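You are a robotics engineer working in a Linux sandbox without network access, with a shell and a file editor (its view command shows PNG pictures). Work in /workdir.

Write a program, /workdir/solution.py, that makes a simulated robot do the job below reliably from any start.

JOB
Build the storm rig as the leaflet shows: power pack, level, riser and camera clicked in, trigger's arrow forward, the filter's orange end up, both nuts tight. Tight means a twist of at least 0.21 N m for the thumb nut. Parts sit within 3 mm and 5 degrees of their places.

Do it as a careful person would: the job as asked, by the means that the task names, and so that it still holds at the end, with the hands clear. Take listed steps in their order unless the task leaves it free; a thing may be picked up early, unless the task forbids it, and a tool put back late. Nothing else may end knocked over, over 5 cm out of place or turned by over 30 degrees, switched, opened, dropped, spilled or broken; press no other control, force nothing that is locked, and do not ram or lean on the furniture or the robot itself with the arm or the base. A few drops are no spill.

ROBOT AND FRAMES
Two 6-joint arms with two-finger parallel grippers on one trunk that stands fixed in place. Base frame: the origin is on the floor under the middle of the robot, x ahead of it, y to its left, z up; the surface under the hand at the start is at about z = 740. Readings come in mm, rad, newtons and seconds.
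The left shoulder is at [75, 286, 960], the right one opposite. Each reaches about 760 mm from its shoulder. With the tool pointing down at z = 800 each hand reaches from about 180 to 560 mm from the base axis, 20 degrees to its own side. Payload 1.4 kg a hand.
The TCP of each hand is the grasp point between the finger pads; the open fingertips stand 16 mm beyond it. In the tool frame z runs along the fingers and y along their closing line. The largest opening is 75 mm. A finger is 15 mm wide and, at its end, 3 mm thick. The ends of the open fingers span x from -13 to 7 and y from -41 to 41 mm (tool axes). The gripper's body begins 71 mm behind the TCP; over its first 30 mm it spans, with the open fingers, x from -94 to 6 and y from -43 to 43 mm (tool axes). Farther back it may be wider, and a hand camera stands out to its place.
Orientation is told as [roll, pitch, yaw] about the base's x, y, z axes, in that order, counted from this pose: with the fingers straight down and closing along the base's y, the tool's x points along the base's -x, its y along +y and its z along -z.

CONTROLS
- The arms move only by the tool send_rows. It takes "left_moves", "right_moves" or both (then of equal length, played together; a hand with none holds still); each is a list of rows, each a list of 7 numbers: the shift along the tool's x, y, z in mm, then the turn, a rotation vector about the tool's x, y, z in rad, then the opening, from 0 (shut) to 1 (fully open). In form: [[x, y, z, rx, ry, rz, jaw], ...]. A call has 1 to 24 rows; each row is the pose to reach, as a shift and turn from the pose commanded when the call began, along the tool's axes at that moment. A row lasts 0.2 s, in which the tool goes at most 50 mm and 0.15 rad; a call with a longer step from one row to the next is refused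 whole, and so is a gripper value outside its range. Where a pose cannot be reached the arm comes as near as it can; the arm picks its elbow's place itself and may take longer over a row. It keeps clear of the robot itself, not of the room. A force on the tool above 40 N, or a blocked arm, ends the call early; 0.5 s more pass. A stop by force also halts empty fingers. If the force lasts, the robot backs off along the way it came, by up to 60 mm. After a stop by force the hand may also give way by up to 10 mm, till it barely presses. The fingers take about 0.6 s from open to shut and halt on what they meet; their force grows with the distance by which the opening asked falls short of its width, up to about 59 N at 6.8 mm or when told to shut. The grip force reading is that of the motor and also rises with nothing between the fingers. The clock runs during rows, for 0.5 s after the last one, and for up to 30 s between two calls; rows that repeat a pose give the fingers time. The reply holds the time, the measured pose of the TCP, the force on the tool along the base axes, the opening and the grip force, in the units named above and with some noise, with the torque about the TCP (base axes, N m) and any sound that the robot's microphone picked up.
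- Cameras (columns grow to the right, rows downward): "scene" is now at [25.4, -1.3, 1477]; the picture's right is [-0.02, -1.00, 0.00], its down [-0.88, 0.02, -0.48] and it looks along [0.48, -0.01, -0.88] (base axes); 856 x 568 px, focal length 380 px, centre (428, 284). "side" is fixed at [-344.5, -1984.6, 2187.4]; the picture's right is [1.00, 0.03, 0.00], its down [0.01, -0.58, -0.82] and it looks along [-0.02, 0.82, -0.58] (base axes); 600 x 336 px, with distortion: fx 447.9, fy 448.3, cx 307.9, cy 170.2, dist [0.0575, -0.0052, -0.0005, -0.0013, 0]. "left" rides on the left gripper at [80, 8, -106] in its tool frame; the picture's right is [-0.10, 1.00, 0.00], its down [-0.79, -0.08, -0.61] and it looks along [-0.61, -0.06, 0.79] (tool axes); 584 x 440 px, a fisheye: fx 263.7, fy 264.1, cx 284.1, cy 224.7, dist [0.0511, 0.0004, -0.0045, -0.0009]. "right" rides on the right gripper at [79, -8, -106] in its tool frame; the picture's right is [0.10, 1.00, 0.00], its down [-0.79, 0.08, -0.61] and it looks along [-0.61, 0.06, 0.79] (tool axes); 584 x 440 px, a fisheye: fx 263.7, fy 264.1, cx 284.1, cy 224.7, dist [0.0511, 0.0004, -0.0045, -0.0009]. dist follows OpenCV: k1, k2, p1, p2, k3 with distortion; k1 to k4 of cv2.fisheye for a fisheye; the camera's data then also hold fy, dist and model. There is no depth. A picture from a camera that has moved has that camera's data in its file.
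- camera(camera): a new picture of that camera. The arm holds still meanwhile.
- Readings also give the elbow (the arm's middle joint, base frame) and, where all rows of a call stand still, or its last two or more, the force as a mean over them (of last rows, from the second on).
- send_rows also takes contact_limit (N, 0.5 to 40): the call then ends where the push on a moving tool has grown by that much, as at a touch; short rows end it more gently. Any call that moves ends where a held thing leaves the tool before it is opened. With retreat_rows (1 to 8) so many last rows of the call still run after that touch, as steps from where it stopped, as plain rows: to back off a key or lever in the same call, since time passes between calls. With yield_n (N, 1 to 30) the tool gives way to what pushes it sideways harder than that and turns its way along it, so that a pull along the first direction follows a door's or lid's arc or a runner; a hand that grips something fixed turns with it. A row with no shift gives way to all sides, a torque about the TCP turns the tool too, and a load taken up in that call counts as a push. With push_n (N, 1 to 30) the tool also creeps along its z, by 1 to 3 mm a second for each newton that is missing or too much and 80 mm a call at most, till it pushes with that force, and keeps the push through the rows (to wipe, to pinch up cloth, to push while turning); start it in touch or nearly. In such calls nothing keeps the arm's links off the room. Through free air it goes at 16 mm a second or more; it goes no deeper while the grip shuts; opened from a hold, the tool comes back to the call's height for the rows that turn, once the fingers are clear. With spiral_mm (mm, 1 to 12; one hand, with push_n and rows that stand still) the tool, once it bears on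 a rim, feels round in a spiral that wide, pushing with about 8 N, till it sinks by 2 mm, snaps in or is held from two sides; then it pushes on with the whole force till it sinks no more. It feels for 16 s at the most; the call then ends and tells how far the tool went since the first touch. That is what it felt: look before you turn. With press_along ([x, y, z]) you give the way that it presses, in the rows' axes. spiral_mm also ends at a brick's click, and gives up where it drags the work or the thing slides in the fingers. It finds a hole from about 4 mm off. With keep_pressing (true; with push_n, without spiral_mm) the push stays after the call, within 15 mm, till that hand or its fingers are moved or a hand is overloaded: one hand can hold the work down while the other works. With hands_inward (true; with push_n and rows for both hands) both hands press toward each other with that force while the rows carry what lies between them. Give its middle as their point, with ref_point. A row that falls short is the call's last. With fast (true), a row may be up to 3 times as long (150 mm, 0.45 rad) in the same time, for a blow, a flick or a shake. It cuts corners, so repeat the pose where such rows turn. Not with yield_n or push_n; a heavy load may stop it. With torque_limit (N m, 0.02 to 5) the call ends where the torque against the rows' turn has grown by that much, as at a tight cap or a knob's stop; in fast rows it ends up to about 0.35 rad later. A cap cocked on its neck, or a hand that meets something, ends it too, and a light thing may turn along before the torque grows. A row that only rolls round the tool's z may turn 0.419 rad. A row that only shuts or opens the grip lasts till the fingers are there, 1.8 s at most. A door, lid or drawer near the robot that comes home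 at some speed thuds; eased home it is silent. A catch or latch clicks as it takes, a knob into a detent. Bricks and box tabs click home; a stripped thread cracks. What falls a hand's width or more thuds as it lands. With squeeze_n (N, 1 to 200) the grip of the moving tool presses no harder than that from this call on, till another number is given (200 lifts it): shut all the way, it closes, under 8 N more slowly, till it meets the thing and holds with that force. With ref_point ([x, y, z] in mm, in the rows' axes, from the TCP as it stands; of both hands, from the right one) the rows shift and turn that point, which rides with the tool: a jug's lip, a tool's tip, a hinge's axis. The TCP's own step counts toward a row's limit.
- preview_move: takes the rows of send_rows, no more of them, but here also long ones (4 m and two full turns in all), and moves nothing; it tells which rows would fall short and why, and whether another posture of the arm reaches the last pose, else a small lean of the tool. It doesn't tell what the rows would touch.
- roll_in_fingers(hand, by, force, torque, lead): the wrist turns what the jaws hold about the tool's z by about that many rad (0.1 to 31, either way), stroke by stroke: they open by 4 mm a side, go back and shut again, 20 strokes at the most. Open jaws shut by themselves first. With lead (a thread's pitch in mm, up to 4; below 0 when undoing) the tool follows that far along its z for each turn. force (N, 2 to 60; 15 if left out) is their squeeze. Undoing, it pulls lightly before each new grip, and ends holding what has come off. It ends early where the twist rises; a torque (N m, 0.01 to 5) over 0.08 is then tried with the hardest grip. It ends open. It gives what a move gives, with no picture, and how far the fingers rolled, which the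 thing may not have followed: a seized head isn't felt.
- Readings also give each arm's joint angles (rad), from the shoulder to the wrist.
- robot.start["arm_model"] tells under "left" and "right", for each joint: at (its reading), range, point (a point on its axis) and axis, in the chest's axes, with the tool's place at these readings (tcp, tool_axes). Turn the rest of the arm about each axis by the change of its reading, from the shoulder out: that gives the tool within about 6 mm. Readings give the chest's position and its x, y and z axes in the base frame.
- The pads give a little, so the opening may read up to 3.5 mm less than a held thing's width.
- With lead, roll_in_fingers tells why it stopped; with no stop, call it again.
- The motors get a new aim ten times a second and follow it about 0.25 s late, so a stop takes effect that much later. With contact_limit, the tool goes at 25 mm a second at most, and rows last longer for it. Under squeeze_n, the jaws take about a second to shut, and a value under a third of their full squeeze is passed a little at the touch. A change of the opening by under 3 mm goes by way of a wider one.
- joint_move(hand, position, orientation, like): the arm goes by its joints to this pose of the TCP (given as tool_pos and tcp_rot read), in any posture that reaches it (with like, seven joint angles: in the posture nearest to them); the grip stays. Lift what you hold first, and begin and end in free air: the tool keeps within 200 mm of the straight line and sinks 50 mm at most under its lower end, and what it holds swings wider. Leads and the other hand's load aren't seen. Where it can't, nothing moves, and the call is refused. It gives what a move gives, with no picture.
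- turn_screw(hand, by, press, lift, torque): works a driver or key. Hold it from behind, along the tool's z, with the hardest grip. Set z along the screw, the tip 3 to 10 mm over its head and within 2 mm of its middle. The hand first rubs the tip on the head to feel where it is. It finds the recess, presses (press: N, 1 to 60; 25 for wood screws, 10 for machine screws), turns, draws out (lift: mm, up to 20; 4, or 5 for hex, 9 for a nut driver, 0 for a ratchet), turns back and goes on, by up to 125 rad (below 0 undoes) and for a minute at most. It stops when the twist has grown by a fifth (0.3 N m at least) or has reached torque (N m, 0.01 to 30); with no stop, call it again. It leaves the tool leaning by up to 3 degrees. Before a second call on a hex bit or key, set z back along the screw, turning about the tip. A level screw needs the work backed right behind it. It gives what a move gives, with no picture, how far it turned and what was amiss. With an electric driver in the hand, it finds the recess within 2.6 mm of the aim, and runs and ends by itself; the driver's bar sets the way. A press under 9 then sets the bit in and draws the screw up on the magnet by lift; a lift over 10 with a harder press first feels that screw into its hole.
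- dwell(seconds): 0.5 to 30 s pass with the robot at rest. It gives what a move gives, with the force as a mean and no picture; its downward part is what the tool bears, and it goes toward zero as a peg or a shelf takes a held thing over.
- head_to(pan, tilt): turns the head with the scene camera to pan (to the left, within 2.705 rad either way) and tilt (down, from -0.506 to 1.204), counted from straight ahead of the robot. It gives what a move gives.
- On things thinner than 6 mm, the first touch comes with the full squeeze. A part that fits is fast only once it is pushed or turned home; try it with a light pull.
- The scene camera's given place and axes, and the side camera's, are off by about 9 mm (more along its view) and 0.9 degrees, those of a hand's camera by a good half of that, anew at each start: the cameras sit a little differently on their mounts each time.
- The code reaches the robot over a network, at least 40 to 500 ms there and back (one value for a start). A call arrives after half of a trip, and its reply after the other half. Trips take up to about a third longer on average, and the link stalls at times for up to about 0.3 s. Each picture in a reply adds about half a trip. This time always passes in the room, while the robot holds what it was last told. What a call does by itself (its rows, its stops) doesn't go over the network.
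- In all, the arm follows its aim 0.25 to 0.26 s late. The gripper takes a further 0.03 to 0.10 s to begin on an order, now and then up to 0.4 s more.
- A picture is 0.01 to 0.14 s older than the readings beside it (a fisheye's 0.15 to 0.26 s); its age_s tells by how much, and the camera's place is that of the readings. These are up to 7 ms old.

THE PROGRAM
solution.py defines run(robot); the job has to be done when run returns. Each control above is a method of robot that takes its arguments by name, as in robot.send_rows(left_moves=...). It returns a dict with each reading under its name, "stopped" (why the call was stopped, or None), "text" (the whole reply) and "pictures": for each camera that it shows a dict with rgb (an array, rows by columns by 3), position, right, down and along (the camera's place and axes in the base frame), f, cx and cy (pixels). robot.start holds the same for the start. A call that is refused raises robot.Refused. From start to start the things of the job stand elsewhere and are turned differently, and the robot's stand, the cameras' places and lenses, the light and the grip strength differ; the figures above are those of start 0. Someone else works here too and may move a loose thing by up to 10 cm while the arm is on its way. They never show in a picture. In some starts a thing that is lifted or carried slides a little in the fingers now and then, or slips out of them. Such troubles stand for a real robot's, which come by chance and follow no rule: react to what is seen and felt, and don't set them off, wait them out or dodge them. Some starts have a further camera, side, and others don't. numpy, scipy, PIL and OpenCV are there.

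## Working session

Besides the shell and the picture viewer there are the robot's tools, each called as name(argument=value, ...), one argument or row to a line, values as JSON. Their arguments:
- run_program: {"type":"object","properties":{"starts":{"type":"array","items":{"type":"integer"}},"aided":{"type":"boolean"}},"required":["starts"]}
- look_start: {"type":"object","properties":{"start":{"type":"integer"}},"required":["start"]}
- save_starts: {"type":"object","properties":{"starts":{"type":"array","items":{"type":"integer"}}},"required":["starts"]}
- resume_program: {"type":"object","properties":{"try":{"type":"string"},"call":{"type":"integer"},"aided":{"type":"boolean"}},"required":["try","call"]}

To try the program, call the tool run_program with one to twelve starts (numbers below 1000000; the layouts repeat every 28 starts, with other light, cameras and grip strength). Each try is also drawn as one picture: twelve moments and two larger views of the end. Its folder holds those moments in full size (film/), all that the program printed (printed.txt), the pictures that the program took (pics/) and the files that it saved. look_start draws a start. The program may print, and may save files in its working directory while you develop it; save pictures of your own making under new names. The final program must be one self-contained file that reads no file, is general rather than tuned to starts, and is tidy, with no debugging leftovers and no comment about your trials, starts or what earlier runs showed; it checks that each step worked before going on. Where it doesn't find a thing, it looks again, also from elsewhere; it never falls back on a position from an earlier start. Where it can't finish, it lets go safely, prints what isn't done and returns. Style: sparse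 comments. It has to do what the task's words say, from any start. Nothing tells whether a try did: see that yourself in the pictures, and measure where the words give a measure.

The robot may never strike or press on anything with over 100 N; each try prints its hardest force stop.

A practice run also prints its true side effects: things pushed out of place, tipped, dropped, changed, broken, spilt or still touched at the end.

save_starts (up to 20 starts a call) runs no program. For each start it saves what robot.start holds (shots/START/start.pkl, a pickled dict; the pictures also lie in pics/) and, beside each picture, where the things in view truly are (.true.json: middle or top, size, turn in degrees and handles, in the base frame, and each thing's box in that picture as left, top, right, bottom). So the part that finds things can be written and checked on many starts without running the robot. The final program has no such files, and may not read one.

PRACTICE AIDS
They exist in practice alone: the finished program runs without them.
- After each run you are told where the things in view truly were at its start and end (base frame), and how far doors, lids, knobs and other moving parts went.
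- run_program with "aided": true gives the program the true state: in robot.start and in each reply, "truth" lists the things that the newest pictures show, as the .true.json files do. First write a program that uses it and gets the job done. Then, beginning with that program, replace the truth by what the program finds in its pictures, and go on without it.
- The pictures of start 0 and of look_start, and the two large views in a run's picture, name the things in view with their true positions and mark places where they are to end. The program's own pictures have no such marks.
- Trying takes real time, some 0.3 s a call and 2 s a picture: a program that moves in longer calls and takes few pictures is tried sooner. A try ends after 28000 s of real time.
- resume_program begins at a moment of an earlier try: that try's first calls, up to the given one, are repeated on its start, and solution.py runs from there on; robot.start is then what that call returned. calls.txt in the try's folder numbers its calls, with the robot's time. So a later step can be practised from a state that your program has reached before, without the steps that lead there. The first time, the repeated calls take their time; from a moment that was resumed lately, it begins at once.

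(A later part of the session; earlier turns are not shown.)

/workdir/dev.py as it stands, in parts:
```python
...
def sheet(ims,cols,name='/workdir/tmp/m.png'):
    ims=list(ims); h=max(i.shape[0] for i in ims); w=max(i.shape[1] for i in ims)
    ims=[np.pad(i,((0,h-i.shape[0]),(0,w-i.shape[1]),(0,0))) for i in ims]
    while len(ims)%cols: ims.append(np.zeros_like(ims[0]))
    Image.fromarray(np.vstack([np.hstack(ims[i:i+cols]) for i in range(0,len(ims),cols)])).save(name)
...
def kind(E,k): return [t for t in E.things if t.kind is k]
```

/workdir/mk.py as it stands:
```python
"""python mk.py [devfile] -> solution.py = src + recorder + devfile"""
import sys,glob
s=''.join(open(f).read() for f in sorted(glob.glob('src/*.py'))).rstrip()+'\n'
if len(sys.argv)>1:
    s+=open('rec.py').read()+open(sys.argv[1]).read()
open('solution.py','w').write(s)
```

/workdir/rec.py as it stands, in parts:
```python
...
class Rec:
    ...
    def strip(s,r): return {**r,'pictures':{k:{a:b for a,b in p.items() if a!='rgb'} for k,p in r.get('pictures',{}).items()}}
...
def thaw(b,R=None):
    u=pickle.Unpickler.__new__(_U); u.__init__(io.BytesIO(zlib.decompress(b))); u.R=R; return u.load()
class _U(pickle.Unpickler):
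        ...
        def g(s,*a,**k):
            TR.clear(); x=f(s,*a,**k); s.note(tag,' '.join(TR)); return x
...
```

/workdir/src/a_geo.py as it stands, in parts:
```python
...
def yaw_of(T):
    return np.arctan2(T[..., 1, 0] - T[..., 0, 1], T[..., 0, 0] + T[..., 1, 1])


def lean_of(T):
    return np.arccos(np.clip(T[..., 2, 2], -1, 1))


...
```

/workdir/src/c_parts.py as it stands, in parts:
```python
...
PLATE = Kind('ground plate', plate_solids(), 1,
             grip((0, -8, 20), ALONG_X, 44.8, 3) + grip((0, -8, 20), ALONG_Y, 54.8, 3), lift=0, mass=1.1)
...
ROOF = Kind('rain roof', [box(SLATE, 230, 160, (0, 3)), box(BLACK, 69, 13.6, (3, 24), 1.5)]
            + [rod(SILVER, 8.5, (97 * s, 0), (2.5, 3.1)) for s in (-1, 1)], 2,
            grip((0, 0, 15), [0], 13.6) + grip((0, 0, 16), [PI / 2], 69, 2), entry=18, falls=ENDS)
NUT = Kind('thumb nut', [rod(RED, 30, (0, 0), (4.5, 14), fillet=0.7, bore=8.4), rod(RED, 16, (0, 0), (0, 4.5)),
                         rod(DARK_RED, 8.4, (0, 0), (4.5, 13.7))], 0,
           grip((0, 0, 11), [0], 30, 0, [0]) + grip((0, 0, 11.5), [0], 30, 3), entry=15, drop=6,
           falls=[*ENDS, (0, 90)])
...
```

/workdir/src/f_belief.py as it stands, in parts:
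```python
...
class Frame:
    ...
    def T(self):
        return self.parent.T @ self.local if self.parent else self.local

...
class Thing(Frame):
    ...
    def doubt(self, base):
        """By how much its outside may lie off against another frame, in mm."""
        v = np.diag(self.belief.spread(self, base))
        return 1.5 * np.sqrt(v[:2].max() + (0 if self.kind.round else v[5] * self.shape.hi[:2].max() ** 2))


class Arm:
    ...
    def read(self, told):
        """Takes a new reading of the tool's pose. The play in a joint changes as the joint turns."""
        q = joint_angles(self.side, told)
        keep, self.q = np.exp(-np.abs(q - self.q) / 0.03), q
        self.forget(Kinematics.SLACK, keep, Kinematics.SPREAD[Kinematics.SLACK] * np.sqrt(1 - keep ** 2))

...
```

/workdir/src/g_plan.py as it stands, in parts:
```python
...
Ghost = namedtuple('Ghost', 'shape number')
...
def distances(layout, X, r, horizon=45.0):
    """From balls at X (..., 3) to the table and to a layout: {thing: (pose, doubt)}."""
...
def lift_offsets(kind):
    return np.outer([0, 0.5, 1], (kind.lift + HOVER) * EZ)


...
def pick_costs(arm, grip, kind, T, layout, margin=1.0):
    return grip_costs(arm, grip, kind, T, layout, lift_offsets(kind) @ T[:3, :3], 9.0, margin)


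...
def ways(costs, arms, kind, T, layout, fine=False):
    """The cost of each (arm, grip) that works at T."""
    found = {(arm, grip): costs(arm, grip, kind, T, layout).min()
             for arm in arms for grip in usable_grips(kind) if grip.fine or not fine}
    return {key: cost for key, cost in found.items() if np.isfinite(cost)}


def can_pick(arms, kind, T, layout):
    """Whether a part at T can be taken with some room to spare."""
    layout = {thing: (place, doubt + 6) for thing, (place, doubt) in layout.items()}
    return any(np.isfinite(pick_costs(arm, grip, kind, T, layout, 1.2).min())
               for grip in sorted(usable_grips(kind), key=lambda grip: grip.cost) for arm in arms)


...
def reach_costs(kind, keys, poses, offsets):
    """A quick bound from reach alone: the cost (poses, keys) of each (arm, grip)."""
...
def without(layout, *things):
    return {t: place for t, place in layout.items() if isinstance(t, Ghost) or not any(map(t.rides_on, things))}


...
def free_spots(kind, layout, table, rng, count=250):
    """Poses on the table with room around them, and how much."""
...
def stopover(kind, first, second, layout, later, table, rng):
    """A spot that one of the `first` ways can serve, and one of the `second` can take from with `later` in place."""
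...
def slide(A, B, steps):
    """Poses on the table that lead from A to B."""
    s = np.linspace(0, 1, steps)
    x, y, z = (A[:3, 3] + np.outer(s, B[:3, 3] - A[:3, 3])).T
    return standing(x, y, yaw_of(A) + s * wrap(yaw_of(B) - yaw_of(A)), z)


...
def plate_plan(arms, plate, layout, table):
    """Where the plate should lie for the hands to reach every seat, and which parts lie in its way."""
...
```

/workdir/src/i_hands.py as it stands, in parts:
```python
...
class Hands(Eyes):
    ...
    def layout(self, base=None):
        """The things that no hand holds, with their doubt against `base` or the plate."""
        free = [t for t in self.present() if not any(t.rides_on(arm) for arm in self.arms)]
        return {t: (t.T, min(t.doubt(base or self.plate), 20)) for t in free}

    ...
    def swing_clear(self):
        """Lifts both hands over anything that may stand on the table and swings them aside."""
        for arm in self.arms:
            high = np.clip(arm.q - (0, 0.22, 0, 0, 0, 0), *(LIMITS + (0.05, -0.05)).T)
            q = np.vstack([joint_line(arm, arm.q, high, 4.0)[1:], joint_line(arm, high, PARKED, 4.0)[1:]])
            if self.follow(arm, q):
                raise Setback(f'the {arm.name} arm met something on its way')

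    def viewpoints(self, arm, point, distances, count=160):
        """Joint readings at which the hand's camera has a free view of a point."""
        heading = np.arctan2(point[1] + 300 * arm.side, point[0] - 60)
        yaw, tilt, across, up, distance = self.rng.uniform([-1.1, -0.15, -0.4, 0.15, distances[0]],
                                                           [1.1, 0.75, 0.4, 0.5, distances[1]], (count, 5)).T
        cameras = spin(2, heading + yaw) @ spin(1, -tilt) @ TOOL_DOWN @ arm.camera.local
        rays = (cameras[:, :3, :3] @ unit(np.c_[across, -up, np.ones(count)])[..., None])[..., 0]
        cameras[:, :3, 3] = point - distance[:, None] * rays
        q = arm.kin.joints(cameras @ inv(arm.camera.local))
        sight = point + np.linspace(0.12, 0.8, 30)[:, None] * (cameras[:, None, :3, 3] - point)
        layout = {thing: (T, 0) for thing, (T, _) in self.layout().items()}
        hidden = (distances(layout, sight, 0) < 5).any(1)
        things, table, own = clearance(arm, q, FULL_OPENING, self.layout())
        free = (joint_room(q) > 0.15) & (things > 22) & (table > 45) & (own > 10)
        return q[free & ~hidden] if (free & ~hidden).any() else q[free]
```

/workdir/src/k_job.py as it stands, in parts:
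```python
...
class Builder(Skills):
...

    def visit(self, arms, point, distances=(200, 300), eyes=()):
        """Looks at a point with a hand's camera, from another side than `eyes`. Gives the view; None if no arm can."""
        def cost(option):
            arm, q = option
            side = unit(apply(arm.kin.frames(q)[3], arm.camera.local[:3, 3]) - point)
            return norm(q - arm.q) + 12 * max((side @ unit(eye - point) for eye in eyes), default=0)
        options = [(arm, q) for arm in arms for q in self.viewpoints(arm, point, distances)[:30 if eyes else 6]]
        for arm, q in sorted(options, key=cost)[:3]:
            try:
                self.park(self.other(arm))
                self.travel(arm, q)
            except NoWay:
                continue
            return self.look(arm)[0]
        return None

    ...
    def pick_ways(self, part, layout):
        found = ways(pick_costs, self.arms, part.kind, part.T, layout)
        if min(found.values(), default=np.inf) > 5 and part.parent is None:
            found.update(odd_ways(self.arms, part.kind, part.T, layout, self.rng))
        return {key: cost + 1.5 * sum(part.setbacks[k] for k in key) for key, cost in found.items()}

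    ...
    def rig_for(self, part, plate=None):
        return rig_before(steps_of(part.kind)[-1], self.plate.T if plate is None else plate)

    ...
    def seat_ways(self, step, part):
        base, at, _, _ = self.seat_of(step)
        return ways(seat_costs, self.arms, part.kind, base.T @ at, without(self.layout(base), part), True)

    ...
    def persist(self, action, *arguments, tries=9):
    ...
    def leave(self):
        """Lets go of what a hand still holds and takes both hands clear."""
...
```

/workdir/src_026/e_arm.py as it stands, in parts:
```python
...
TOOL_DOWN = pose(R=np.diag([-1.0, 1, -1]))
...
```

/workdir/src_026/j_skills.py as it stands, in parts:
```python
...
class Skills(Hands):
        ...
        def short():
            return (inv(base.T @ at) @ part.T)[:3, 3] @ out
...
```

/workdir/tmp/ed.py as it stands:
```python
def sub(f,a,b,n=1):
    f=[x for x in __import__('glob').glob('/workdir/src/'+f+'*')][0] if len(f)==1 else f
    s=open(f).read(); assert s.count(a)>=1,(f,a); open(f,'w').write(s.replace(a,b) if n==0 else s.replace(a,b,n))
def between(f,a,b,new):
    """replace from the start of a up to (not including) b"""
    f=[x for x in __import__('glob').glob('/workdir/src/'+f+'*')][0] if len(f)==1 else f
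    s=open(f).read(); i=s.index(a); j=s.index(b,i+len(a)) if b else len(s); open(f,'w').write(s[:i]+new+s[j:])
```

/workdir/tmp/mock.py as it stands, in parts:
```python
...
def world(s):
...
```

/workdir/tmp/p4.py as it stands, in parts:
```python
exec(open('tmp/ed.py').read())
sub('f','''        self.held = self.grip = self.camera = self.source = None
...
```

```bash
cd /workdir && cat > tmp/lint.py <<'EOF'
"""poor man's lint over src/"""
import ast,glob,builtins,symtable,re,collections
src=''.join(open(f).read() for f in sorted(glob.glob('/workdir/src/*.py'))); tree=ast.parse(src); lines=src.split('\n')
top=symtable.symtable(src,'s','exec'); G={s.get_name() for s in top.get_symbols() if s.is_assigned() or s.is_imported()}
funcs={n.name:n for n in tree.body if isinstance(n,ast.FunctionDef)}
def walk(t):
    for s in t.get_symbols():
        n=s.get_name()
        if t.get_type()=='function':
            if s.is_global() and n not in G and not hasattr(builtins,n): print('undefined',n,'in',t.get_name())
            if s.is_local() and s.is_assigned() and not s.is_referenced() and n[0] not in '_.' and not any(n in [x.get_name() for x in c.get_symbols()] for c in t.get_children()): print('unused local',n,'in',t.get_name())
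            if s.is_parameter() and not s.is_referenced() and n not in('self',) and n[0] not in '_.' and not any(n in [x.get_name() for x in c.get_symbols()] for c in t.get_children()): print('unused param',n,'in',t.get_name())
    for c in t.get_children(): walk(c)
walk(top)
def check(call,f,skip):
    if any(isinstance(a,ast.Starred) for a in call.args) or any(k.arg is None for k in call.keywords): return
    a=f.args; names=[x.arg for x in a.args][skip:]; n=len(call.args)
    need=names[:len(names)-len(a.defaults)]
    if n>len(names) and not a.vararg or any(x not in [k.arg for k in call.keywords] for x in need[n:]) or any(k.arg not in names and not a.kwarg for k in call.keywords): print('arity',lines[call.lineno-1].strip())
meths=collections.defaultdict(list)
for c in tree.body:
    if isinstance(c,ast.ClassDef):
        for m in c.body:
            if isinstance(m,ast.FunctionDef): meths[m.name].append((c.name,m))
attrs={n.attr for n in ast.walk(tree) if isinstance(n,ast.Attribute) and isinstance(n.ctx,ast.Store)}|{t.id for c in tree.body if isinstance(c,ast.ClassDef) for s in c.body for t in ast.walk(s) if isinstance(t,ast.Name) and isinstance(t.ctx,ast.Store)}
for f in ast.walk(tree):
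    if isinstance(f,ast.FunctionDef):
        loc={a.arg for a in f.args.args}|{n.id for n in ast.walk(f) if isinstance(n,ast.Name) and isinstance(n.ctx,ast.Store)}
        for c in ast.walk(f):
            if isinstance(c,ast.Call) and isinstance(c.func,ast.Name) and c.func.id in funcs:
                if c.func.id in loc: print('shadowed',c.func.id,'in',f.name)
                else: check(c,funcs[c.func.id],0)
            if isinstance(c,ast.Call) and isinstance(c.func,ast.Attribute) and len(meths.get(c.func.attr,[]))==1 and isinstance(c.func.value,ast.Name) and c.func.value.id not in('np','cv2','re','itertools'):
                m=meths[c.func.attr][0][1]; check(c,m,0 if any(getattr(d,'id','')=='staticmethod' for d in m.decorator_list) else 1)
            if isinstance(c,ast.Attribute) and getattr(c.value,'id','')=='self' and c.attr not in meths and c.attr not in attrs and c.attr!='note': print('no attr',c.attr,'in',f.name)
words=collections.Counter(re.findall(r'\w+',src))
print('unused:',[n for n in [*G,*meths,*attrs] if words[n]<2 and n not in('run','__init__')])
print('long lines:',sum(len(l)>125 for l in lines),max(map(len,lines)))
EOF
cat > tmp/e1.py <<'EOF'
exec(open('tmp/ed.py').read())
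sub('i','def viewpoints(self, arm, point, distances, count=160)','def viewpoints(self, arm, point, near, far, count=160)')
sub('i','''        yaw, tilt, across, up, distance = self.rng.uniform([-1.1, -0.15, -0.4, 0.15, distances[0]],
                                                           [1.1, 0.75, 0.4, 0.5, distances[1]], (count, 5)).T''','''        yaw, tilt, across, up, distance = self.rng.uniform([-1.1, -0.15, -0.4, 0.15, near],
                                                           [1.1, 0.75, 0.4, 0.5, far], (count, 5)).T''')
sub('k','def visit(self, arms, point, distances=(200, 300), eyes=())','def visit(self, arms, point, span=(200, 300), eyes=())')
sub('k','self.viewpoints(arm, point, distances)','self.viewpoints(arm, point, *span)')
EOF
python tmp/e1.py; python tmp/lint.py; cat tmp/mo_a.txt tmp/mo_b.txt | cut -c1-250
```

```text
unused param width in grip
unused param cost in grip
unused param extra in nearby
unused local axis in nearby
unused local width in nearby
unused param side in finger_shape
unused param opening in fingers
unused local free in usable_grips
unused param costs in ways
unused param kind in ways
unused param T in ways
unused param layout in ways
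unused param fine in ways
unused local inside in pinches
unused param second in best_way
unused param things in without
unused local things in genexpr
unused param second in meeting
unused param kind in steps_of
unused param plate in rig_before
unused param path in plate_way
unused param seats in pairing_cost
unused param poses in reach_bound
unused local keys in reach_bound
unused param T in racked_cost
unused local fixed in racked_cost
unused local found in genexpr
unused local step in plate_plan
unused param thing in riders
unused local due in odd_spots
unused param base in layout
unused param span in visit
unused param kind in easy_ways
unused param step in candidates
unused local goals in passing
arity passed.add((a, b))
unused: ['EY', 'EX', 'measure']
long lines: 11 164
0  (381,-42,-95)->(340,-20,-60)~nut ~nut lev:r0 pac:r29[15]> pac:r0 wei:r30 wei:l44 ris:r10 cam:r0 tri:r12> tri:r10 hol:r0 fil:r0 fil:r10 pos:l30 pos:l20 roo:l20 nut:l0> nut:r0 <4.2> nut:l0 <4.2> | 264c 2309r 124p 33s
2  (451,-119,-92)->(403,-140,-75) ~nut lev:r0 pac:l50[8]> pac:r0 wei:l20 DRAGweig wei:l44 ris:r0 cam:r20 tri:r20 hol:r0 fil:r0 fil:r10 pos:l60[7] pos:l20 roo:l38 nut:r0 <4.2> nut:r0 <4.2> | 250c 2206r 119p 35s
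4  (421,-38,-91)->(380,-20,-91) ~nut lev:l10 pac:r30 wei:l30 wei:l30 ris:r0> ris:r0 cam:r0 tri:r10 hol:r10 fil:r10 fil:r20 pos:l30 pos:l20 roo:l20 nut:l0 <4.2> nut:r44[8]> nut:r0 <4.2> | 254c 2254r 120p 151s
1  (353,-58,-91)->(320,-80,-75) lev:l20 pac:r10 wei:l0 wei:l30 ris:r0 cam:r0 tri:r38> tri:r10 hol:r12 fil:r0 fil:r10 pos:l30 pos:l10 roo:l12> roo:l44 nut:r0 <4.2> 
    !!Setback: there is no way to bring a thumb nut to its place. 
    !!Setback: there is no way to bring a thumb nut to its place. 
    !!Setback: there is no way to bring a thumb nut to its place. 
    !!Setback: there is no way to bring a thumb nut to its place. | 229c 2080r 109p 40s
3  (440,-218,-84)->(383,0,-75)~roof ~roofX 
    !!Setback: the rain roof cannot be shifted. (440,-218,-84)->(383,0,-75)~roof ~roof lev:r0 pac:r20[9]> pac:r10 wei:l20 DRAGweig wei:l44 ris:r0 cam:r10 tri:r33[11]> tri:r20 hol:r10 fil:r10 fil:r20 pos:l30 pos:l30 roo:r30 nut:r0 <4.2> nut:r44[9]> nu
5  (454,-249,-95)->(380,-160,-95)~pack ~pack ~nut lev:r0 pac:r0 wei:l30 wei:r38 ris:r0 cam:r0 tri:r10 hol:r10 fil:r10 fil:r20 pos:r44 pos:l30 roo:r20 nut:r0 <4.2> nut:r0 <4.3> | 245c 2154r 116p 33s
```

```bash
cd /workdir && sed -i "/unused local/d;/unused param/d" tmp/lint.py && python tmp/lint.py; cat > tmp/x_smoke.py <<'EOF'
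def main(R):
    E=Builder(R); E.swing_clear(); E.persist(E.tour); E.persist(E.place_plate)
    for step in range(3): E.persist(E.do_step,step); E.done+=1
    E.leave()
EOF
python mk.py tmp/x_smoke.py
```

```text
arity passed.add((a, b))
unused: ['EY', 'EX', 'measure']
long lines: 11 164
```

run_program(
  starts=[0],
  aided=true,
)

```text
start 0: the program ran to its end; ended at 411 s after 185 calls; force stops 0; side effects: none; picture: runs/028_start0/film.png
truly, at the start (base frame, mm): ground plate middle [381.0, -42.0, 760.0], turned -95.0 degrees; lightning trigger middle [240.0, -184.0, 755.0], turned 68.0 degrees; filter holder middle [346.0, -419.0, 781.0], turned -78.0 degrees; square dark filter middle [414.0, -430.0, 782.0], turned -90.0 degrees; tall graduated filter middle [455.0, -430.0, 795.0], turned -90.0 degrees; round weight middle [693.0, 200.0, 748.0], turned -71.0 degrees; round weight middle [562.0, -13.0, 748.0], turned 179.0 degrees; roof post middle [505.0, 370.0, 847.0], turned -90.0 degrees; roof post middle [505.0, 300.0, 847.0], turned -90.0 degrees; rain roof middle [352.0, 261.0, 752.0], turned -88.0 degrees; camera riser middle [569.0, -380.0, 766.0], turned 99.0 degrees; power pack middle [575.0, -196.0, 760.0], turned -81.0 degrees; bubble level middle [235.0, -101.0, 750.0], turned -37.0 degrees; silver camera middle [446.0, -267.0, 788.0], turned 100.0 degrees; thumb nut middle [501.0, 212.0, 747.0], turned 5.0 degrees; thumb nut middle [238.0, 5.0, 747.0], turned -110.0 degrees
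truly, at the end (base frame, mm): ground plate middle [362.0, -44.0, 760.0], turned -94.0 degrees; lightning trigger middle [240.0, -184.0, 755.0], turned 68.0 degrees; filter holder middle [346.0, -419.0, 781.0], turned -78.0 degrees; square dark filter middle [414.0, -430.0, 782.0], turned -90.0 degrees; tall graduated filter middle [455.0, -430.0, 795.0], turned -90.0 degrees; round weight middle [420.0, 44.0, 757.0], turned -31.0 degrees; round weight middle [562.0, -13.0, 748.0], turned 179.0 degrees; roof post middle [505.0, 370.0, 847.0], turned -90.0 degrees; roof post middle [505.0, 300.0, 847.0], turned -90.0 degrees; rain roof middle [352.0, 261.0, 752.0], turned -88.0 degrees; camera riser middle [569.0, -380.0, 766.0], turned 99.0 degrees; power pack middle [420.0, -48.0, 769.0], turned -94.0 degrees; bubble level middle [292.0, -127.0, 759.0], turned 40.0 degrees; silver camera middle [294.0, -535.0, 788.0], turned -149.0 degrees; thumb nut middle [501.0, 212.0, 747.0], turned 5.0 degrees; thumb nut middle [343.0, 474.0, 747.0], turned -169.0 degrees
cpu 68 calls 185 ["('left', array([-0.2,  0.2, -0.5]), [], True)"]
```

```bash
cd /workdir; python show.py '028_start0' 1 | cut -c1-220 | head -120; cat tmp/mo_a.txt tmp/mo_b.txt | uniq | cut -c1-250 | tail -n +9
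```

```text
== 028_start0
3 survey +plat +roof +leaf +rise +nut +nut +leve +trig +stan +came +stan +pack +weig +weig +hold
5 look roof0.99/5 plat0.89/2 came0.83/7 stan0.76/1 weig0.95/2 nut0.78/2 nut0.93/0 post0.94/0 post0.89/1
7 look plat0.90/1 came0.74/2 stan0.75/1 nut0.85/1 nut0.93/1 leve0.52/0 post0.96/1
9 look roof0.99/5 plat0.91/4 stan0.80/1 nut0.89/1 nut0.91/1 post0.97/0 post0.83/1
11 look roof0.93/5 stan0.74/2 nut0.94/1 post0.83/0 post0.93/2
13 look plat0.67/18 nut0.96/17 weig0.96/2 weig0.94/5
18 look plat0.89/10 roof0.85/7 pack0.87/3 weig0.96/3 nut0.90/4
20 look plat0.89/1 roof0.79/3 pack0.89/1 trig0.86/7 weig0.97/1 leve0.70/1 nut0.89/1
22 look came0.62/6 plat0.88/7 stan0.76/5 rise0.91/5 pack0.88/1 trig0.62/1 filt0.74/10 filt0.91/1
24 look plat0.85/4 came0.78/7 hold0.82/2 stan0.76/3 rise0.86/1 pack0.89/2 filt0.59/1 filt0.82/1
25 survey plat0.93/0 roof0.98/1 leaf0.89/10 rise0.88/2 nut0.93/0 nut0.94/1 leve0.66/1 trig0.91/2 came0.81/0 pack0.87/1 weig0.95/0 weig0.97/1 hold0.85/0
25 plate [365.3 -38.8] -94.7 [340. -40.] -94.7 []
27 look plat0.87/4 roof0.97/5 came0.67/5 weig0.94/1 nut0.94/0
29 look plat0.86/1 roof0.96/3 came0.66/4 stan0.82/1 weig0.96/2 nut0.92/0 post0.97/0
35 strain [-39. 5.1 6.1 -0.1 -9.8 -1.6]
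39 look plat0.88/1 roof0.97/3 came0.73/3 trig0.58/0 nut0.75/4 weig0.85/2
39 aside thumb nut 9.9
44 look plat0.89/4 roof0.81/2 came0.79/3 nut0.94/1 trig0.73/2 leve0.47/4
46 look plat0.91/2 roof0.82/3 came0.78/3 nut0.91/1 trig0.71/3 leve0.50/1
52 look 
52 held nut0.43/1
54 l 6 {'contact_limit': 5} [345. 472.1 759.8] F [0. -0. 1.] w 28.1 stopped in row 4 (left hand): the force on the tool changed by as much as was asked; the commanded pose now lies on the row's line, as far along as the 
57 look roof0.76/2 nut0.94/1
57 step 0 bubble level right 12.0 1.5 False
61 look plat0.92/1 roof0.96/1 came0.76/1 trig0.78/4 hold0.86/3 stan0.76/0 leve0.91/3 filt0.95/1 filt0.84/12
63 look plat0.93/3 roof0.85/2 came0.79/1 trig0.78/3 hold0.85/1 stan0.62/2 leve0.90/4 filt0.88/0 ?filt0.43/4
69 look plat0.89/3 came0.74/2 trig0.91/12 pack0.90/1 weig0.96/0
69 held leve0.52/6
71 look plat0.87/2 came0.75/4 trig0.83/4 weig0.97/0
71 held leve0.61/1
75 look plat0.86/7 came0.74/4 trig0.83/7 weig0.96/1
75 held leve0.59/0
75 aimed [0.9 1.5 9.4]
77 lowered [-0.4 -0.2 0.8]
78 r 8 {'push_n': 12} [294.6 -130.5 775.3] F [1. 2. 16.] w 23.2 heard: snap
79 look plat0.85/11 came0.68/5 trig0.81/4 weig0.96/3
79 held leve0.66/0
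79 seen [-0.3 0.2 -2. ]
82 look plat0.85/2 came0.75/2 trig0.90/5 pack0.90/1 weig0.97/0 leve0.87/5
82 left [-0.5 0.2 -1.9] ['snap'] True
82 aside silver camera 0.0
84 look came0.69/1 plat0.87/2 hold0.85/1 pack0.85/1 trig0.67/1 weig0.95/1
87 look came0.66/1 plat0.86/3 pack0.85/2 trig0.61/1 weig0.95/0
95 look 
95 held came0.61/2
98 r 5 {'contact_limit': 5} [283.4 -570.5 814.4] F [-1. -0. 1.] w 41.9 stopped in row 3 (right hand): the force on the tool changed by as much as was asked; the commanded pose now lies on the row's line, as far along as 
101 look came0.67/2
101 step 1 power pack right 30.0 8.9 True
104 look pack0.85/5 rise0.75/4 weig0.96/4
106 look pack0.81/4 rise0.78/5 weig0.96/2
116 look came0.71/4 stan0.48/3 hold0.78/1 rise0.77/1 !filt0.12/1
116 held pack0.85/0
118 r 6 {'contact_limit': 5} [450.3 -268.4 775.7] F [-0. -1. 1.] w 70.6 stopped in row 5 (right hand): the force on the tool changed by as much as was asked; the commanded pose now lies on the row's line, as far along as
121 look pack0.91/0 came0.75/4 stan0.46/1 hold0.83/1 rise0.73/1 !filt0.13/1
121 step 1 power pack right 0.0 0.3 False
124 look plat0.78/1 stan0.70/1 pack0.86/4 rise0.81/1 weig0.92/1 filt0.76/0 filt0.91/1
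126 look plat0.83/1 stan0.69/0 pack0.84/2 roof0.76/1 rise0.79/1 filt0.79/0 filt0.92/0
132 look plat0.77/4 weig0.97/1
132 held pack0.71/5
135 look plat0.75/5 weig0.97/1
135 held pack0.60/1
137 look plat0.74/3 weig0.98/1
137 held pack0.53/0
137 aimed [0.5 0.3 15.2]
138 lowered [-0.5 0.5 -0.7]
140 look plat0.71/7 weig0.96/4
140 held pack0.74/0
140 seen [-1.2 0.1 -0.6]
143 look plat0.76/6 weig0.97/2 pack0.81/11
143 left [0.7 0.3 3. ] [] True
147 look plat0.79/2 weig0.98/0 pack0.80/3
151 r 6 {'contact_limit': 5} [422.2 -51. 806.5] F [-1. -1. 0.] w 0.0 heard: snap stopped in row 6 (right hand): the force on the tool changed by as much as was asked; the commanded pose now lies on the row's line, as far
153 look plat0.78/2 weig0.98/1 pack0.82/6
153 pressed home [1.2 0.3 3.2] ['snap'] True
153 step 2 round weight left 38.0 3.2 False
158 look weig0.93/5
160 look weig0.83/7
166 look plat0.57/4 roof0.90/2 stan0.89/2 weig0.94/33 nut0.79/1 post0.93/0 post0.94/0
166 held weig0.62/2
168 look plat0.49/4 roof0.84/3 stan0.91/3 weig0.82/22 nut0.77/1 post0.92/0 post0.92/0
168 held weig0.61/0
172 look plat0.48/5 roof0.85/5 stan0.90/1 weig0.80/19 nut0.78/1 post0.92/0 post0.90/0
172 held weig0.64/0
172 aimed [1. -0.8 26.5]
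176 l 12 {'contact_limit': 6} [416.3 41.3 787.5] F [-0. 0. -2.] w 48.9 stopped in row 5 (left hand): the force on the tool changed by as much as was asked; the commanded pose now lies on the row's line, as far along as t
176 lowered [-1.6 2.1 21.3]
177 spiral [0. 1.2 0.3]
179 look ?plat0.43/11 roof0.83/8 stan0.58/3 nut0.71/1 post0.91/0
179 held weig0.62/18
179 seen [-1. 1.9 1.1]
182 look plat0.69/8 roof0.89/1 weig0.76/2
182 left [-0.2 0.2 -0.5] [] True
16  (359,-117,-90)->(320,-60,-75) ~nutX lev:r0 ~nutX pac:r30 ~nutX wei:l0 ~nutX wei:l20 ~nutX ris:r0 ~nutX cam:r0 ~nutX tri:r10> tri:r10 ~nutX hol:r12 ~nutX fil:r10 ~nut fil:r10 pos:l30 pos:l10 roo:l20 nut:r0 <4.2> nut:r0 <4.2> | 240c 2158r 116p 55s
18  (401,-171,-67)->(320,-120,-75) lev:r0 pac:r38 wei:l30 wei:r30 ris:r0 cam:r0 tri:r0 hol:r0 fil:r0 fil:r10 pos:l38 pos:l20 roo:l20 nut:r0 <4.3> nut:l0 <4.2> | 223c 2038r 108p 26s
20  (405,0,-90)->(405,0,-90) ~nut ~nut lev:r0 pac:r30 wei:l20 wei:l44 ris:r0 cam:r10 tri:r38> tri:r20 hol:r10 fil:r20 fil:r20 pos:l30 pos:l20 roo:l30 nut:l0 <4.2> nut:l0> nut:r0 <4.2> | 264c 2431r 121p 40s
22  (427,-275,-97)->(400,-200,-97) ~nut lev:r30 pac:r0 wei:r30 wei:l44> wei:r0 ris:r20 cam:r0 tri:r10 hol:r38 fil:r10 fil:r20 pos:r44 pos:l30 roo:r20 nut:l0> nut:r0 <4.2> 
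    !!Setback: there is no way to bring a thumb nut to its place. 
    !!Setback: there is no way to bring a thumb nut to its place. | 246c 2274r 113p 58s
24  (419,-38,-91)->(343,-40,-91) lev:r0 pac:r45[12]> pac:r20 wei:r44 wei:l44 ris:r0> ris:r0 cam:r20> cam:r0 tri:r10 hol:r10 fil:r10 fil:r10 pos:l30 pos:l20 roo:l20 nut:l0 <4.2> nut:r0 <4.2> | 248c 2136r 120p 26s
26  (517,-157,-87)->(391,-140,-87)~nut ~nut lev:r0 pac:r0 wei:r0 DRAGweig wei:l44 ~came ris:r60> ris:r0 cam:r20 tri:r10 hol:r39[11]> hol:r10 fil:r10 fil:r38 pos:l50[6] pos:l30 roo:l38 nut:r0 <4.2> nut:r44[9]> nut:r0 <1.5> | 286c 2504r 131p 40s
1  (353,-58,-91)->(320,-80,-75) lev:l20 pac:r10 wei:l0 wei:l30 ris:r0 cam:r0 tri:r38> tri:r10 hol:r12 fil:r0 fil:r10 pos:l30 pos:l10 roo:l12> roo:l44 nut:r0 <4.2> 
    !!Setback: there is no way to bring a thumb nut to its place. 
    !!Setback: there is no way to bring a thumb nut to its place. | 229c 2080r 109p 40s
3  (440,-218,-84)->(383,0,-75)~roof ~roofX 
    !!Setback: the rain roof cannot be shifted. (440,-218,-84)->(383,0,-75)~roof ~roof lev:r0 pac:r20[9]> pac:r10 wei:l20 DRAGweig wei:l44 ris:r0 cam:r10 tri:r33[11]> tri:r20 hol:r10 fil:r10 fil:r20 pos:l30 pos:l30 roo:r30 nut:r0 <4.2> nut:r44[9]> nu
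5  (454,-249,-95)->(380,-160,-95)~pack ~pack ~nut lev:r0 pac:r0 wei:l30 wei:r38 ris:r0 cam:r0 tri:r10 hol:r10 fil:r10 fil:r20 pos:r44 pos:l30 roo:r20 nut:r0 <4.2> nut:r0 <4.3> | 245c 2154r 116p 33s
7  (456,-106,-90)->(391,-20,-90)~roof ~roofX 
    !!Setback: the rain roof cannot be shifted. (456,-106,-90)->(391,-20,-90)~roof ~roofX 
    !!Setback: the rain roof cannot be shifted. | 2c 44r 0p 99s
9  (394,-48,-87)->(360,-20,-87) ~nut lev:r0 pac:r38 wei:l0 wei:l38 ris:r10 cam:r10 tri:r0> tri:r20 hol:r10 fil:r10 fil:r20 pos:l30 pos:l20 roo:l20 nut:r0 <4.2> nut:r44[9]> nut:l0 <4.2> | 253c 2246r 120p 50s
11  (421,-90,-87)->(360,-20,-75)~nut ~nut ~nut lev:r38 pac:r30 wei:l0 wei:l38 ris:r12 cam:r0 tri:r20 hol:r12 fil:r10 fil:r20 pos:l30 pos:l20 roo:l20 nut:l0 <4.2> nut:r0 <4.2> | 248c 2258r 116p 39s
13  (451,-112,-91)->(343,-80,-91)~nut ~nut lev:r0 pac:r20[7]> pac:r0 wei:l0 wei:r38 ris:r0 cam:r0 tri:r10 hol:r10 fil:r10 fil:r10 pos:l30 pos:l20 roo:l30 nut:r0 <4.3> nut:r0 <4.2> | 238c 2046r 116p 29s
15  (455,-100,-90)->(343,-80,-90)~nut~leve ~nut ~leve lev:r0 pac:l44 wei:l0 wei:r30 ris:r10 cam:r0 tri:r10 hol:r20> hol:r10 fil:r10 fil:r10 pos:l30 pos:l20 roo:l30 nut:l0 <4.2> nut:r0 <4.3> | 258c 2304r 120p 30s
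17  (463,-132,-98)->(391,0,-90)~nut~nut ~nut ~nut lev:r0 pac:r30 wei:l30 wei:r44 ris:r10 cam:r10 tri:r0> tri:r20 hol:r65[12]> hol:r10 fil:r20 fil:r38 pos:l30 pos:l30 roo:l30 nut:l0 <4.2> nut:r0 <4.2> | 274c 2528r 124p 32s
19  (324,-294,93)->(300,-180,93) lev:r0 pac:r0[8]> pac:r0 wei:r10 wei:r44 ris:r0 cam:r0 tri:r20 hol:r30 fil:r10 fil:r20 pos:l20 pos:r30 roo:r10 nut:r44[8]> nut:r0 <4.3> 
    !!Setback: there is no way to bring a thumb nut to its place. 
    !!Setback: there is no way to bring a thumb nut to its place. | 232c 2044r 109p 31s
21  (359,-131,-92)->(340,-120,-75) ~nut lev:r0 pac:r30 wei:l0 wei:l38 ris:r0 cam:r0 tri:r25[8]> tri:r10 hol:r0 fil:r0 fil:r10 pos:l38 pos:l20 roo:l30 nut:r0 <4.2> nut:l44[8]> nut:r0 <4.2> | 251c 2234r 120p 37s
23  (427,-69,-87)->(360,-20,-75) ~nut lev:r0 pac:r0 wei:r30 wei:l30 ris:r0 cam:r0 tri:r30 hol:r12 fil:r10 fil:r20 pos:l30 pos:l20 roo:l20 nut:l0> nut:r0 <4.2> nut:l0 <4.2> | 249c 2221r 116p 41s
25  (355,-122,-92)->(320,-80,-105) ~nut lev:r0 pac:r20 wei:l0 wei:l30 ris:r0 cam:r20> cam:r0 tri:r20 hol:r10 fil:r10 fil:r10 pos:l30 pos:l20 roo:l30 nut:r0 <4.3> nut:l0 <4.2> | 240c 2143r 116p 30s
27  (539,-139,-87)->(391,-20,-87)~nut~weig ~nut ~weig lev:r0 pac:r51[12]> pac:r10 wei:r20 DRAGweig wei:l44 ris:r10 cam:r10 tri:r10 hol:r30> hol:r10 fil:r20 fil:r38 pos:l30 pos:l30 roo:l30 nut:r0 <4.2> nut:r44[8]> nut:l0 <4.2> | 292c 2656r 131p 36s
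```

```bash
cd /workdir && cat tmp/top.py; cat > tmp/f1.py <<'EOF'
import sys
args=sys.argv[1:]; sys.argv=sys.argv[:1]
exec(open('tmp/mock.py').read())
for s in map(int,args):
    E,R=world(s); E0=E
    print(s,'table',E.table.tolist(),'start nuts',[t.T[:2,3].round().tolist() for t in kind(E,NUT)],'known',[t.known for t in kind(E,NUT)])
    E=thaw(open(f'tmp/fail{s}.pkl','rb').read(),R); R.E=E
    print(' plate',E.plate.T[:2,3].round(),np.degrees(yaw_of(E.plate.T)).round(), 'roof',kind(E,ROOF)[0].T[:2,3].round(),np.degrees(yaw_of(kind(E,ROOF)[0].T)).round())
    for t in kind(E,NUT):
        if t in E.fitted.values() or len(E.fitted)<5: continue
        lay=without(E.layout(t),t)
        print(' nut',t.T[:2,3].round(),'can{}',can_pick(E.arms,NUT,t.T,{}),'rig',can_pick(E.arms,NUT,t.T,E.rig_for(t)),'ways',len(ways(pick_costs,E.arms,NUT,t.T,lay)),len(E.pick_ways(t,lay)),'free',len(E.pick_ways(t,{})),'seat',len(E.seat_ways(len(E.fitted),t)),'doubt',round(t.doubt(E.plate),1))
EOF
python tmp/f1.py 1 19 22 7
```

```text
exec(open('dev.py').read())
def top(E,label,k=.42,extra=()):
    im=np.full((int(760*k),int(1330*k),3),255,np.uint8); y1=E.table[1][1]+40
    def uv(P): return np.c_[(y1-P[:,1])*k,(900-P[:,0])*k]
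    cv2.rectangle(im,*map(tuple,uv(E.table).astype(int).tolist()),(200,200,200),1)
    for y in(-300,300):
        for r in (500,685): cv2.circle(im,tuple(uv(np.array([[60,y]]))[0].astype(int).tolist()),int(r*k),(200,220,255),1)
    for t,T in [(t,t.T) for t in E.present()]+list(extra):
        for s in t.shape.solids:
            Tb,h,r=block_of(s); P=grid(*[(-x,x) for x in h])
            if r and s['axis']==2: a=np.linspace(0,6.28,16); P=np.c_[r*np.cos(a),r*np.sin(a),0*a]
            P=apply(T@Tb,P) if 'corners' not in s else apply(T,s['corners'])
            H=cv2.convexHull(np.int32(uv(P)*16)); c=tuple(int(min(v,1.1)*200) for v in s['colour'][:3])
            cv2.fillPoly(im,[H],c,cv2.LINE_AA,4)
    cv2.putText(im,str(label),(3,18),0,.7,(255,0,0),2); return im
if __name__=='__main__':
    sheet([top(thaw(open(f'tmp/world{s}.pkl','rb').read()),s) for s in sys.argv[1:]],3)
1 table [[200.0, -704.0], [912.0, 440.0]] start nuts [[294.0, -447.0], [200.0, 56.0]] known [True, True]
 plate [320. -80.] -75.0 roof [301. -85.] -75.0
 nut [200.  56.] can{} False rig False ways 1 1 free 2 seat 2 doubt 0.3
19 table [[192.0, -896.0], [840.0, 296.0]] start nuts [[564.0, -298.0], [197.0, -393.0]] known [True, True]
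 plate [ 300. -180.] 93.0 roof [ 320. -179.] -87.0
 nut [ 197. -393.] can{} False rig False ways 1 1 free 1 seat 1 doubt 0.3
22 table [[200.0, -848.0], [888.0, 344.0]] start nuts [[293.0, -155.0], [564.0, -92.0]] known [True, True]
 plate [ 400. -200.] -97.0 roof [ 380. -198.] -97.0
 nut [564. -92.] can{} True rig True ways 7 7 free 7 seat 1 doubt 0.3
7 table [[296.0, -696.0], [984.0, 488.0]] start nuts [[313.0, -213.0], [625.0, -123.0]] known [True, True]
 plate [ 456. -106.] -90.0 roof [441. 174.] 103.0
```

```bash
cd /workdir && cat > tmp/f2.py <<'EOF'
import sys
args=sys.argv[1:]; sys.argv=sys.argv[:1]
exec(open('tmp/mock.py').read()); exec(open('tmp/top.py').read().split("if __name__")[0].split('\n',1)[1])
ims=[]
for s in map(int,args):
    E,R=world(s); E=thaw(open(f'tmp/fail{s}.pkl','rb').read(),R); R.E=E
    ims.append(top(E,s))
    if s==7: continue
    t=[t for t in kind(E,NUT) if t not in E.fitted.values()][0]
    lay=without(E.layout(t),t); first=E.pick_ways(t,lay); second=E.seat_ways(len(E.fitted),t)
    print(s,[(a.name,round(np.degrees(lean_of(g.T@TOOL_DOWN))),round(c,1)) for (a,g),c in first.items()],[(a.name,round(c,1)) for (a,g),c in second.items()])
    spots,room=free_spots(NUT,lay,E.table,E.rng); t0=time.time()
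    a=np.array([min(pick_costs(*k,NUT,T,lay,1.2).min() for k in first) for T in spots]); b=np.array([min(pick_costs(*k,NUT,T,lay,1.2).min() for k in second) for T in spots])
    print(len(spots),np.isfinite(a).sum(),np.isfinite(b).sum(),np.isfinite(a+b).sum(),spots[np.isfinite(a+b)][:,:2,3].round().tolist()[:8],time.time()-t0)
sheet(ims,2)
EOF
python tmp/f2.py 1 19 22 7
```

```text
1 [('right', 12, np.float64(3.5))] [('left', np.float64(1.1)), ('right', np.float64(1.2))]
250 0 190 0 [] 4.724517822265625
19 [('right', 12, np.float64(3.1))] [('right', np.float64(0.9))]
250 0 151 0 [] 5.438817739486694
22 [('left', 38, np.float64(3.9)), ('left', 44, np.float64(3.6)), ('right', 12, np.float64(3.5)), ('right', 20, np.float64(3.1)), ('right', 30, np.float64(3.3)), ('right', 38, np.float64(3.4)), ('right', 44, np.float64(3.6))] [('right', np.float64(1.4))]
250 234 128 125 [[269.0, -765.0], [378.0, -34.0], [251.0, -38.0], [409.0, -364.0], [441.0, -20.0], [366.0, -382.0], [565.0, -316.0], [358.0, -487.0]] 13.669488191604614
```

View /workdir/tmp/m.png

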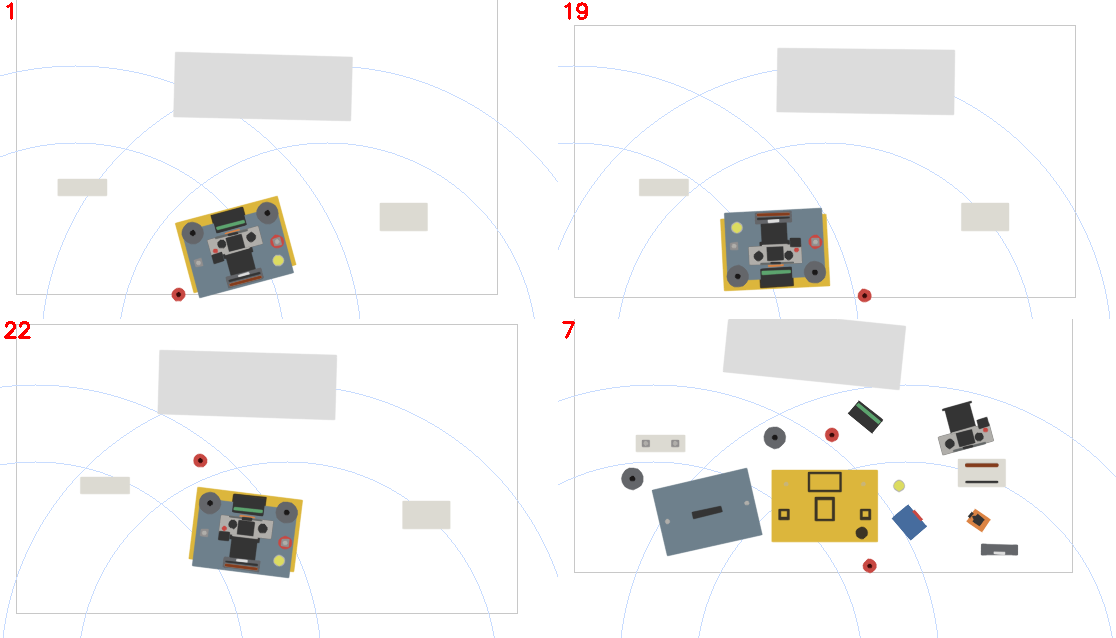

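```bash
cd /workdir && cat > tmp/f3.py <<'EOF'
import sys
sys.argv=sys.argv[:1]
exec(open('tmp/mock.py').read())
E,R=world(22); E=thaw(open(f'tmp/fail22.pkl','rb').read(),R); R.E=E
t=[t for t in kind(E,NUT) if t not in E.fitted.values()][0]
lay=without(E.layout(t),t); first=E.pick_ways(t,lay); second=E.seat_ways(len(E.fitted),t)
for i in range(3): print(stopover(NUT,first,second,lay,{},E.table,E.rng)[0] is not None)
spots,room=free_spots(NUT,lay,E.table,E.rng)
sides=[sorted(f,key=f.get)[:14] for f in (first,second)]
bounds = [reach_costs(NUT, keys, spots, lift_offsets(NUT)) + [found[key] for key in keys] for found, keys in zip((first, second), sides)]
bound=bounds[0].min(1)+bounds[1].min(1)+2*np.clip(1-room/60,0,1)
for i in np.argsort(bound)[:12]: print(spots[i][:2,3].round(),round(bound[i],1),bounds[0][i],[round(pick_costs(*k,NUT,spots[i],lay,1.2).min(),1) for k in sides[0]+sides[1]])
E,R=world(7); E=thaw(open(f'tmp/fail7.pkl','rb').read(),R); R.E=E
goal,bl=plate_plan(E.arms,E.plate,E.layout(),E.table); print(goal[:2,3],[short(b) for b in bl])
t=kind(E,ROOF)[0]; lay=without(E.layout(t),t); swept={Ghost(PLATE.shape,i):(T,10) for i,T in enumerate(slide(E.plate.T,goal,6))}
print(len(E.pick_ways(t,lay)),len(free_spots(ROOF,{**lay,**swept,**E.rig_for(t,goal)},E.table,E.rng)[0]))
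EOF
python tmp/f3.py
```

```text
False
False
False
[ 459. -414.] 7.6 [6.25 6.55 6.88 6.65  inf 7.18  inf] [np.float64(inf), np.float64(inf), np.float64(inf), np.float64(inf), np.float64(inf), np.float64(3.6), np.float64(inf), np.float64(0.0)]
[ 275. -577.] 7.6 [6.25 6.55 6.88 6.65  inf 7.18  inf] [np.float64(inf), np.float64(inf), np.float64(inf), np.float64(inf), np.float64(inf), np.float64(3.6), np.float64(inf), np.float64(0.0)]
[ 280. -585.] 7.6 [6.25 6.55 6.88 6.65  inf 7.18  inf] [np.float64(inf), np.float64(inf), np.float64(inf), np.float64(inf), np.float64(inf), np.float64(3.6), np.float64(inf), np.float64(0.0)]
[394.  87.] 7.6 [6.25 6.55 6.88 6.65 7.18 7.18 7.37] [np.float64(inf), np.float64(inf), np.float64(inf), np.float64(inf), np.float64(3.6), np.float64(3.6), np.float64(inf), np.float64(0.0)]
[ 284. -387.] 7.6 [6.25 6.55 6.88 6.65  inf 7.18  inf] [np.float64(inf), np.float64(inf), np.float64(inf), np.float64(inf), np.float64(inf), np.float64(3.6), np.float64(inf), np.float64(0.0)]
[ 308. -690.] 7.6 [6.25 6.55 6.88 6.65  inf 7.18  inf] [np.float64(inf), np.float64(inf), np.float64(inf), np.float64(inf), np.float64(inf), np.float64(3.6), np.float64(inf), np.float64(0.0)]
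[287.  26.] 7.6 [6.25 6.55 6.88 6.65 7.18 7.18 7.37] [np.float64(inf), np.float64(inf), np.float64(inf), np.float64(inf), np.float64(3.6), np.float64(3.6), np.float64(inf), np.float64(0.0)]
[377.  98.] 7.6 [6.25 6.55 6.88 6.65 7.18 7.18 7.37] [np.float64(inf), np.float64(inf), np.float64(inf), np.float64(inf), np.float64(3.6), np.float64(3.6), np.float64(inf), np.float64(0.0)]
[ 323. -540.] 7.6 [6.25 6.55 6.88 6.65  inf 7.18  inf] [np.float64(inf), np.float64(inf), np.float64(inf), np.float64(inf), np.float64(inf), np.float64(3.6), np.float64(inf), np.float64(0.0)]
[ 372. -464.] 7.6 [6.25 6.55 6.88 6.65  inf 7.18  inf] [np.float64(inf), np.float64(inf), np.float64(inf), np.float64(inf), np.float64(inf), np.float64(3.6), np.float64(inf), np.float64(0.0)]
[ 295. -441.] 7.6 [6.25 6.55 6.88 6.65  inf 7.18  inf] [np.float64(inf), np.float64(inf), np.float64(inf), np.float64(inf), np.float64(inf), np.float64(3.6), np.float64(inf), np.float64(0.0)]
[ 503. -506.] 7.6 [6.25 6.55 6.88 6.65  inf 7.18  inf] [np.float64(inf), np.float64(inf), np.float64(inf), np.float64(inf), np.float64(inf), np.float64(3.6), np.float64(inf), np.float64(0.0)]
[391. -20.] ['roof']
20 1
```

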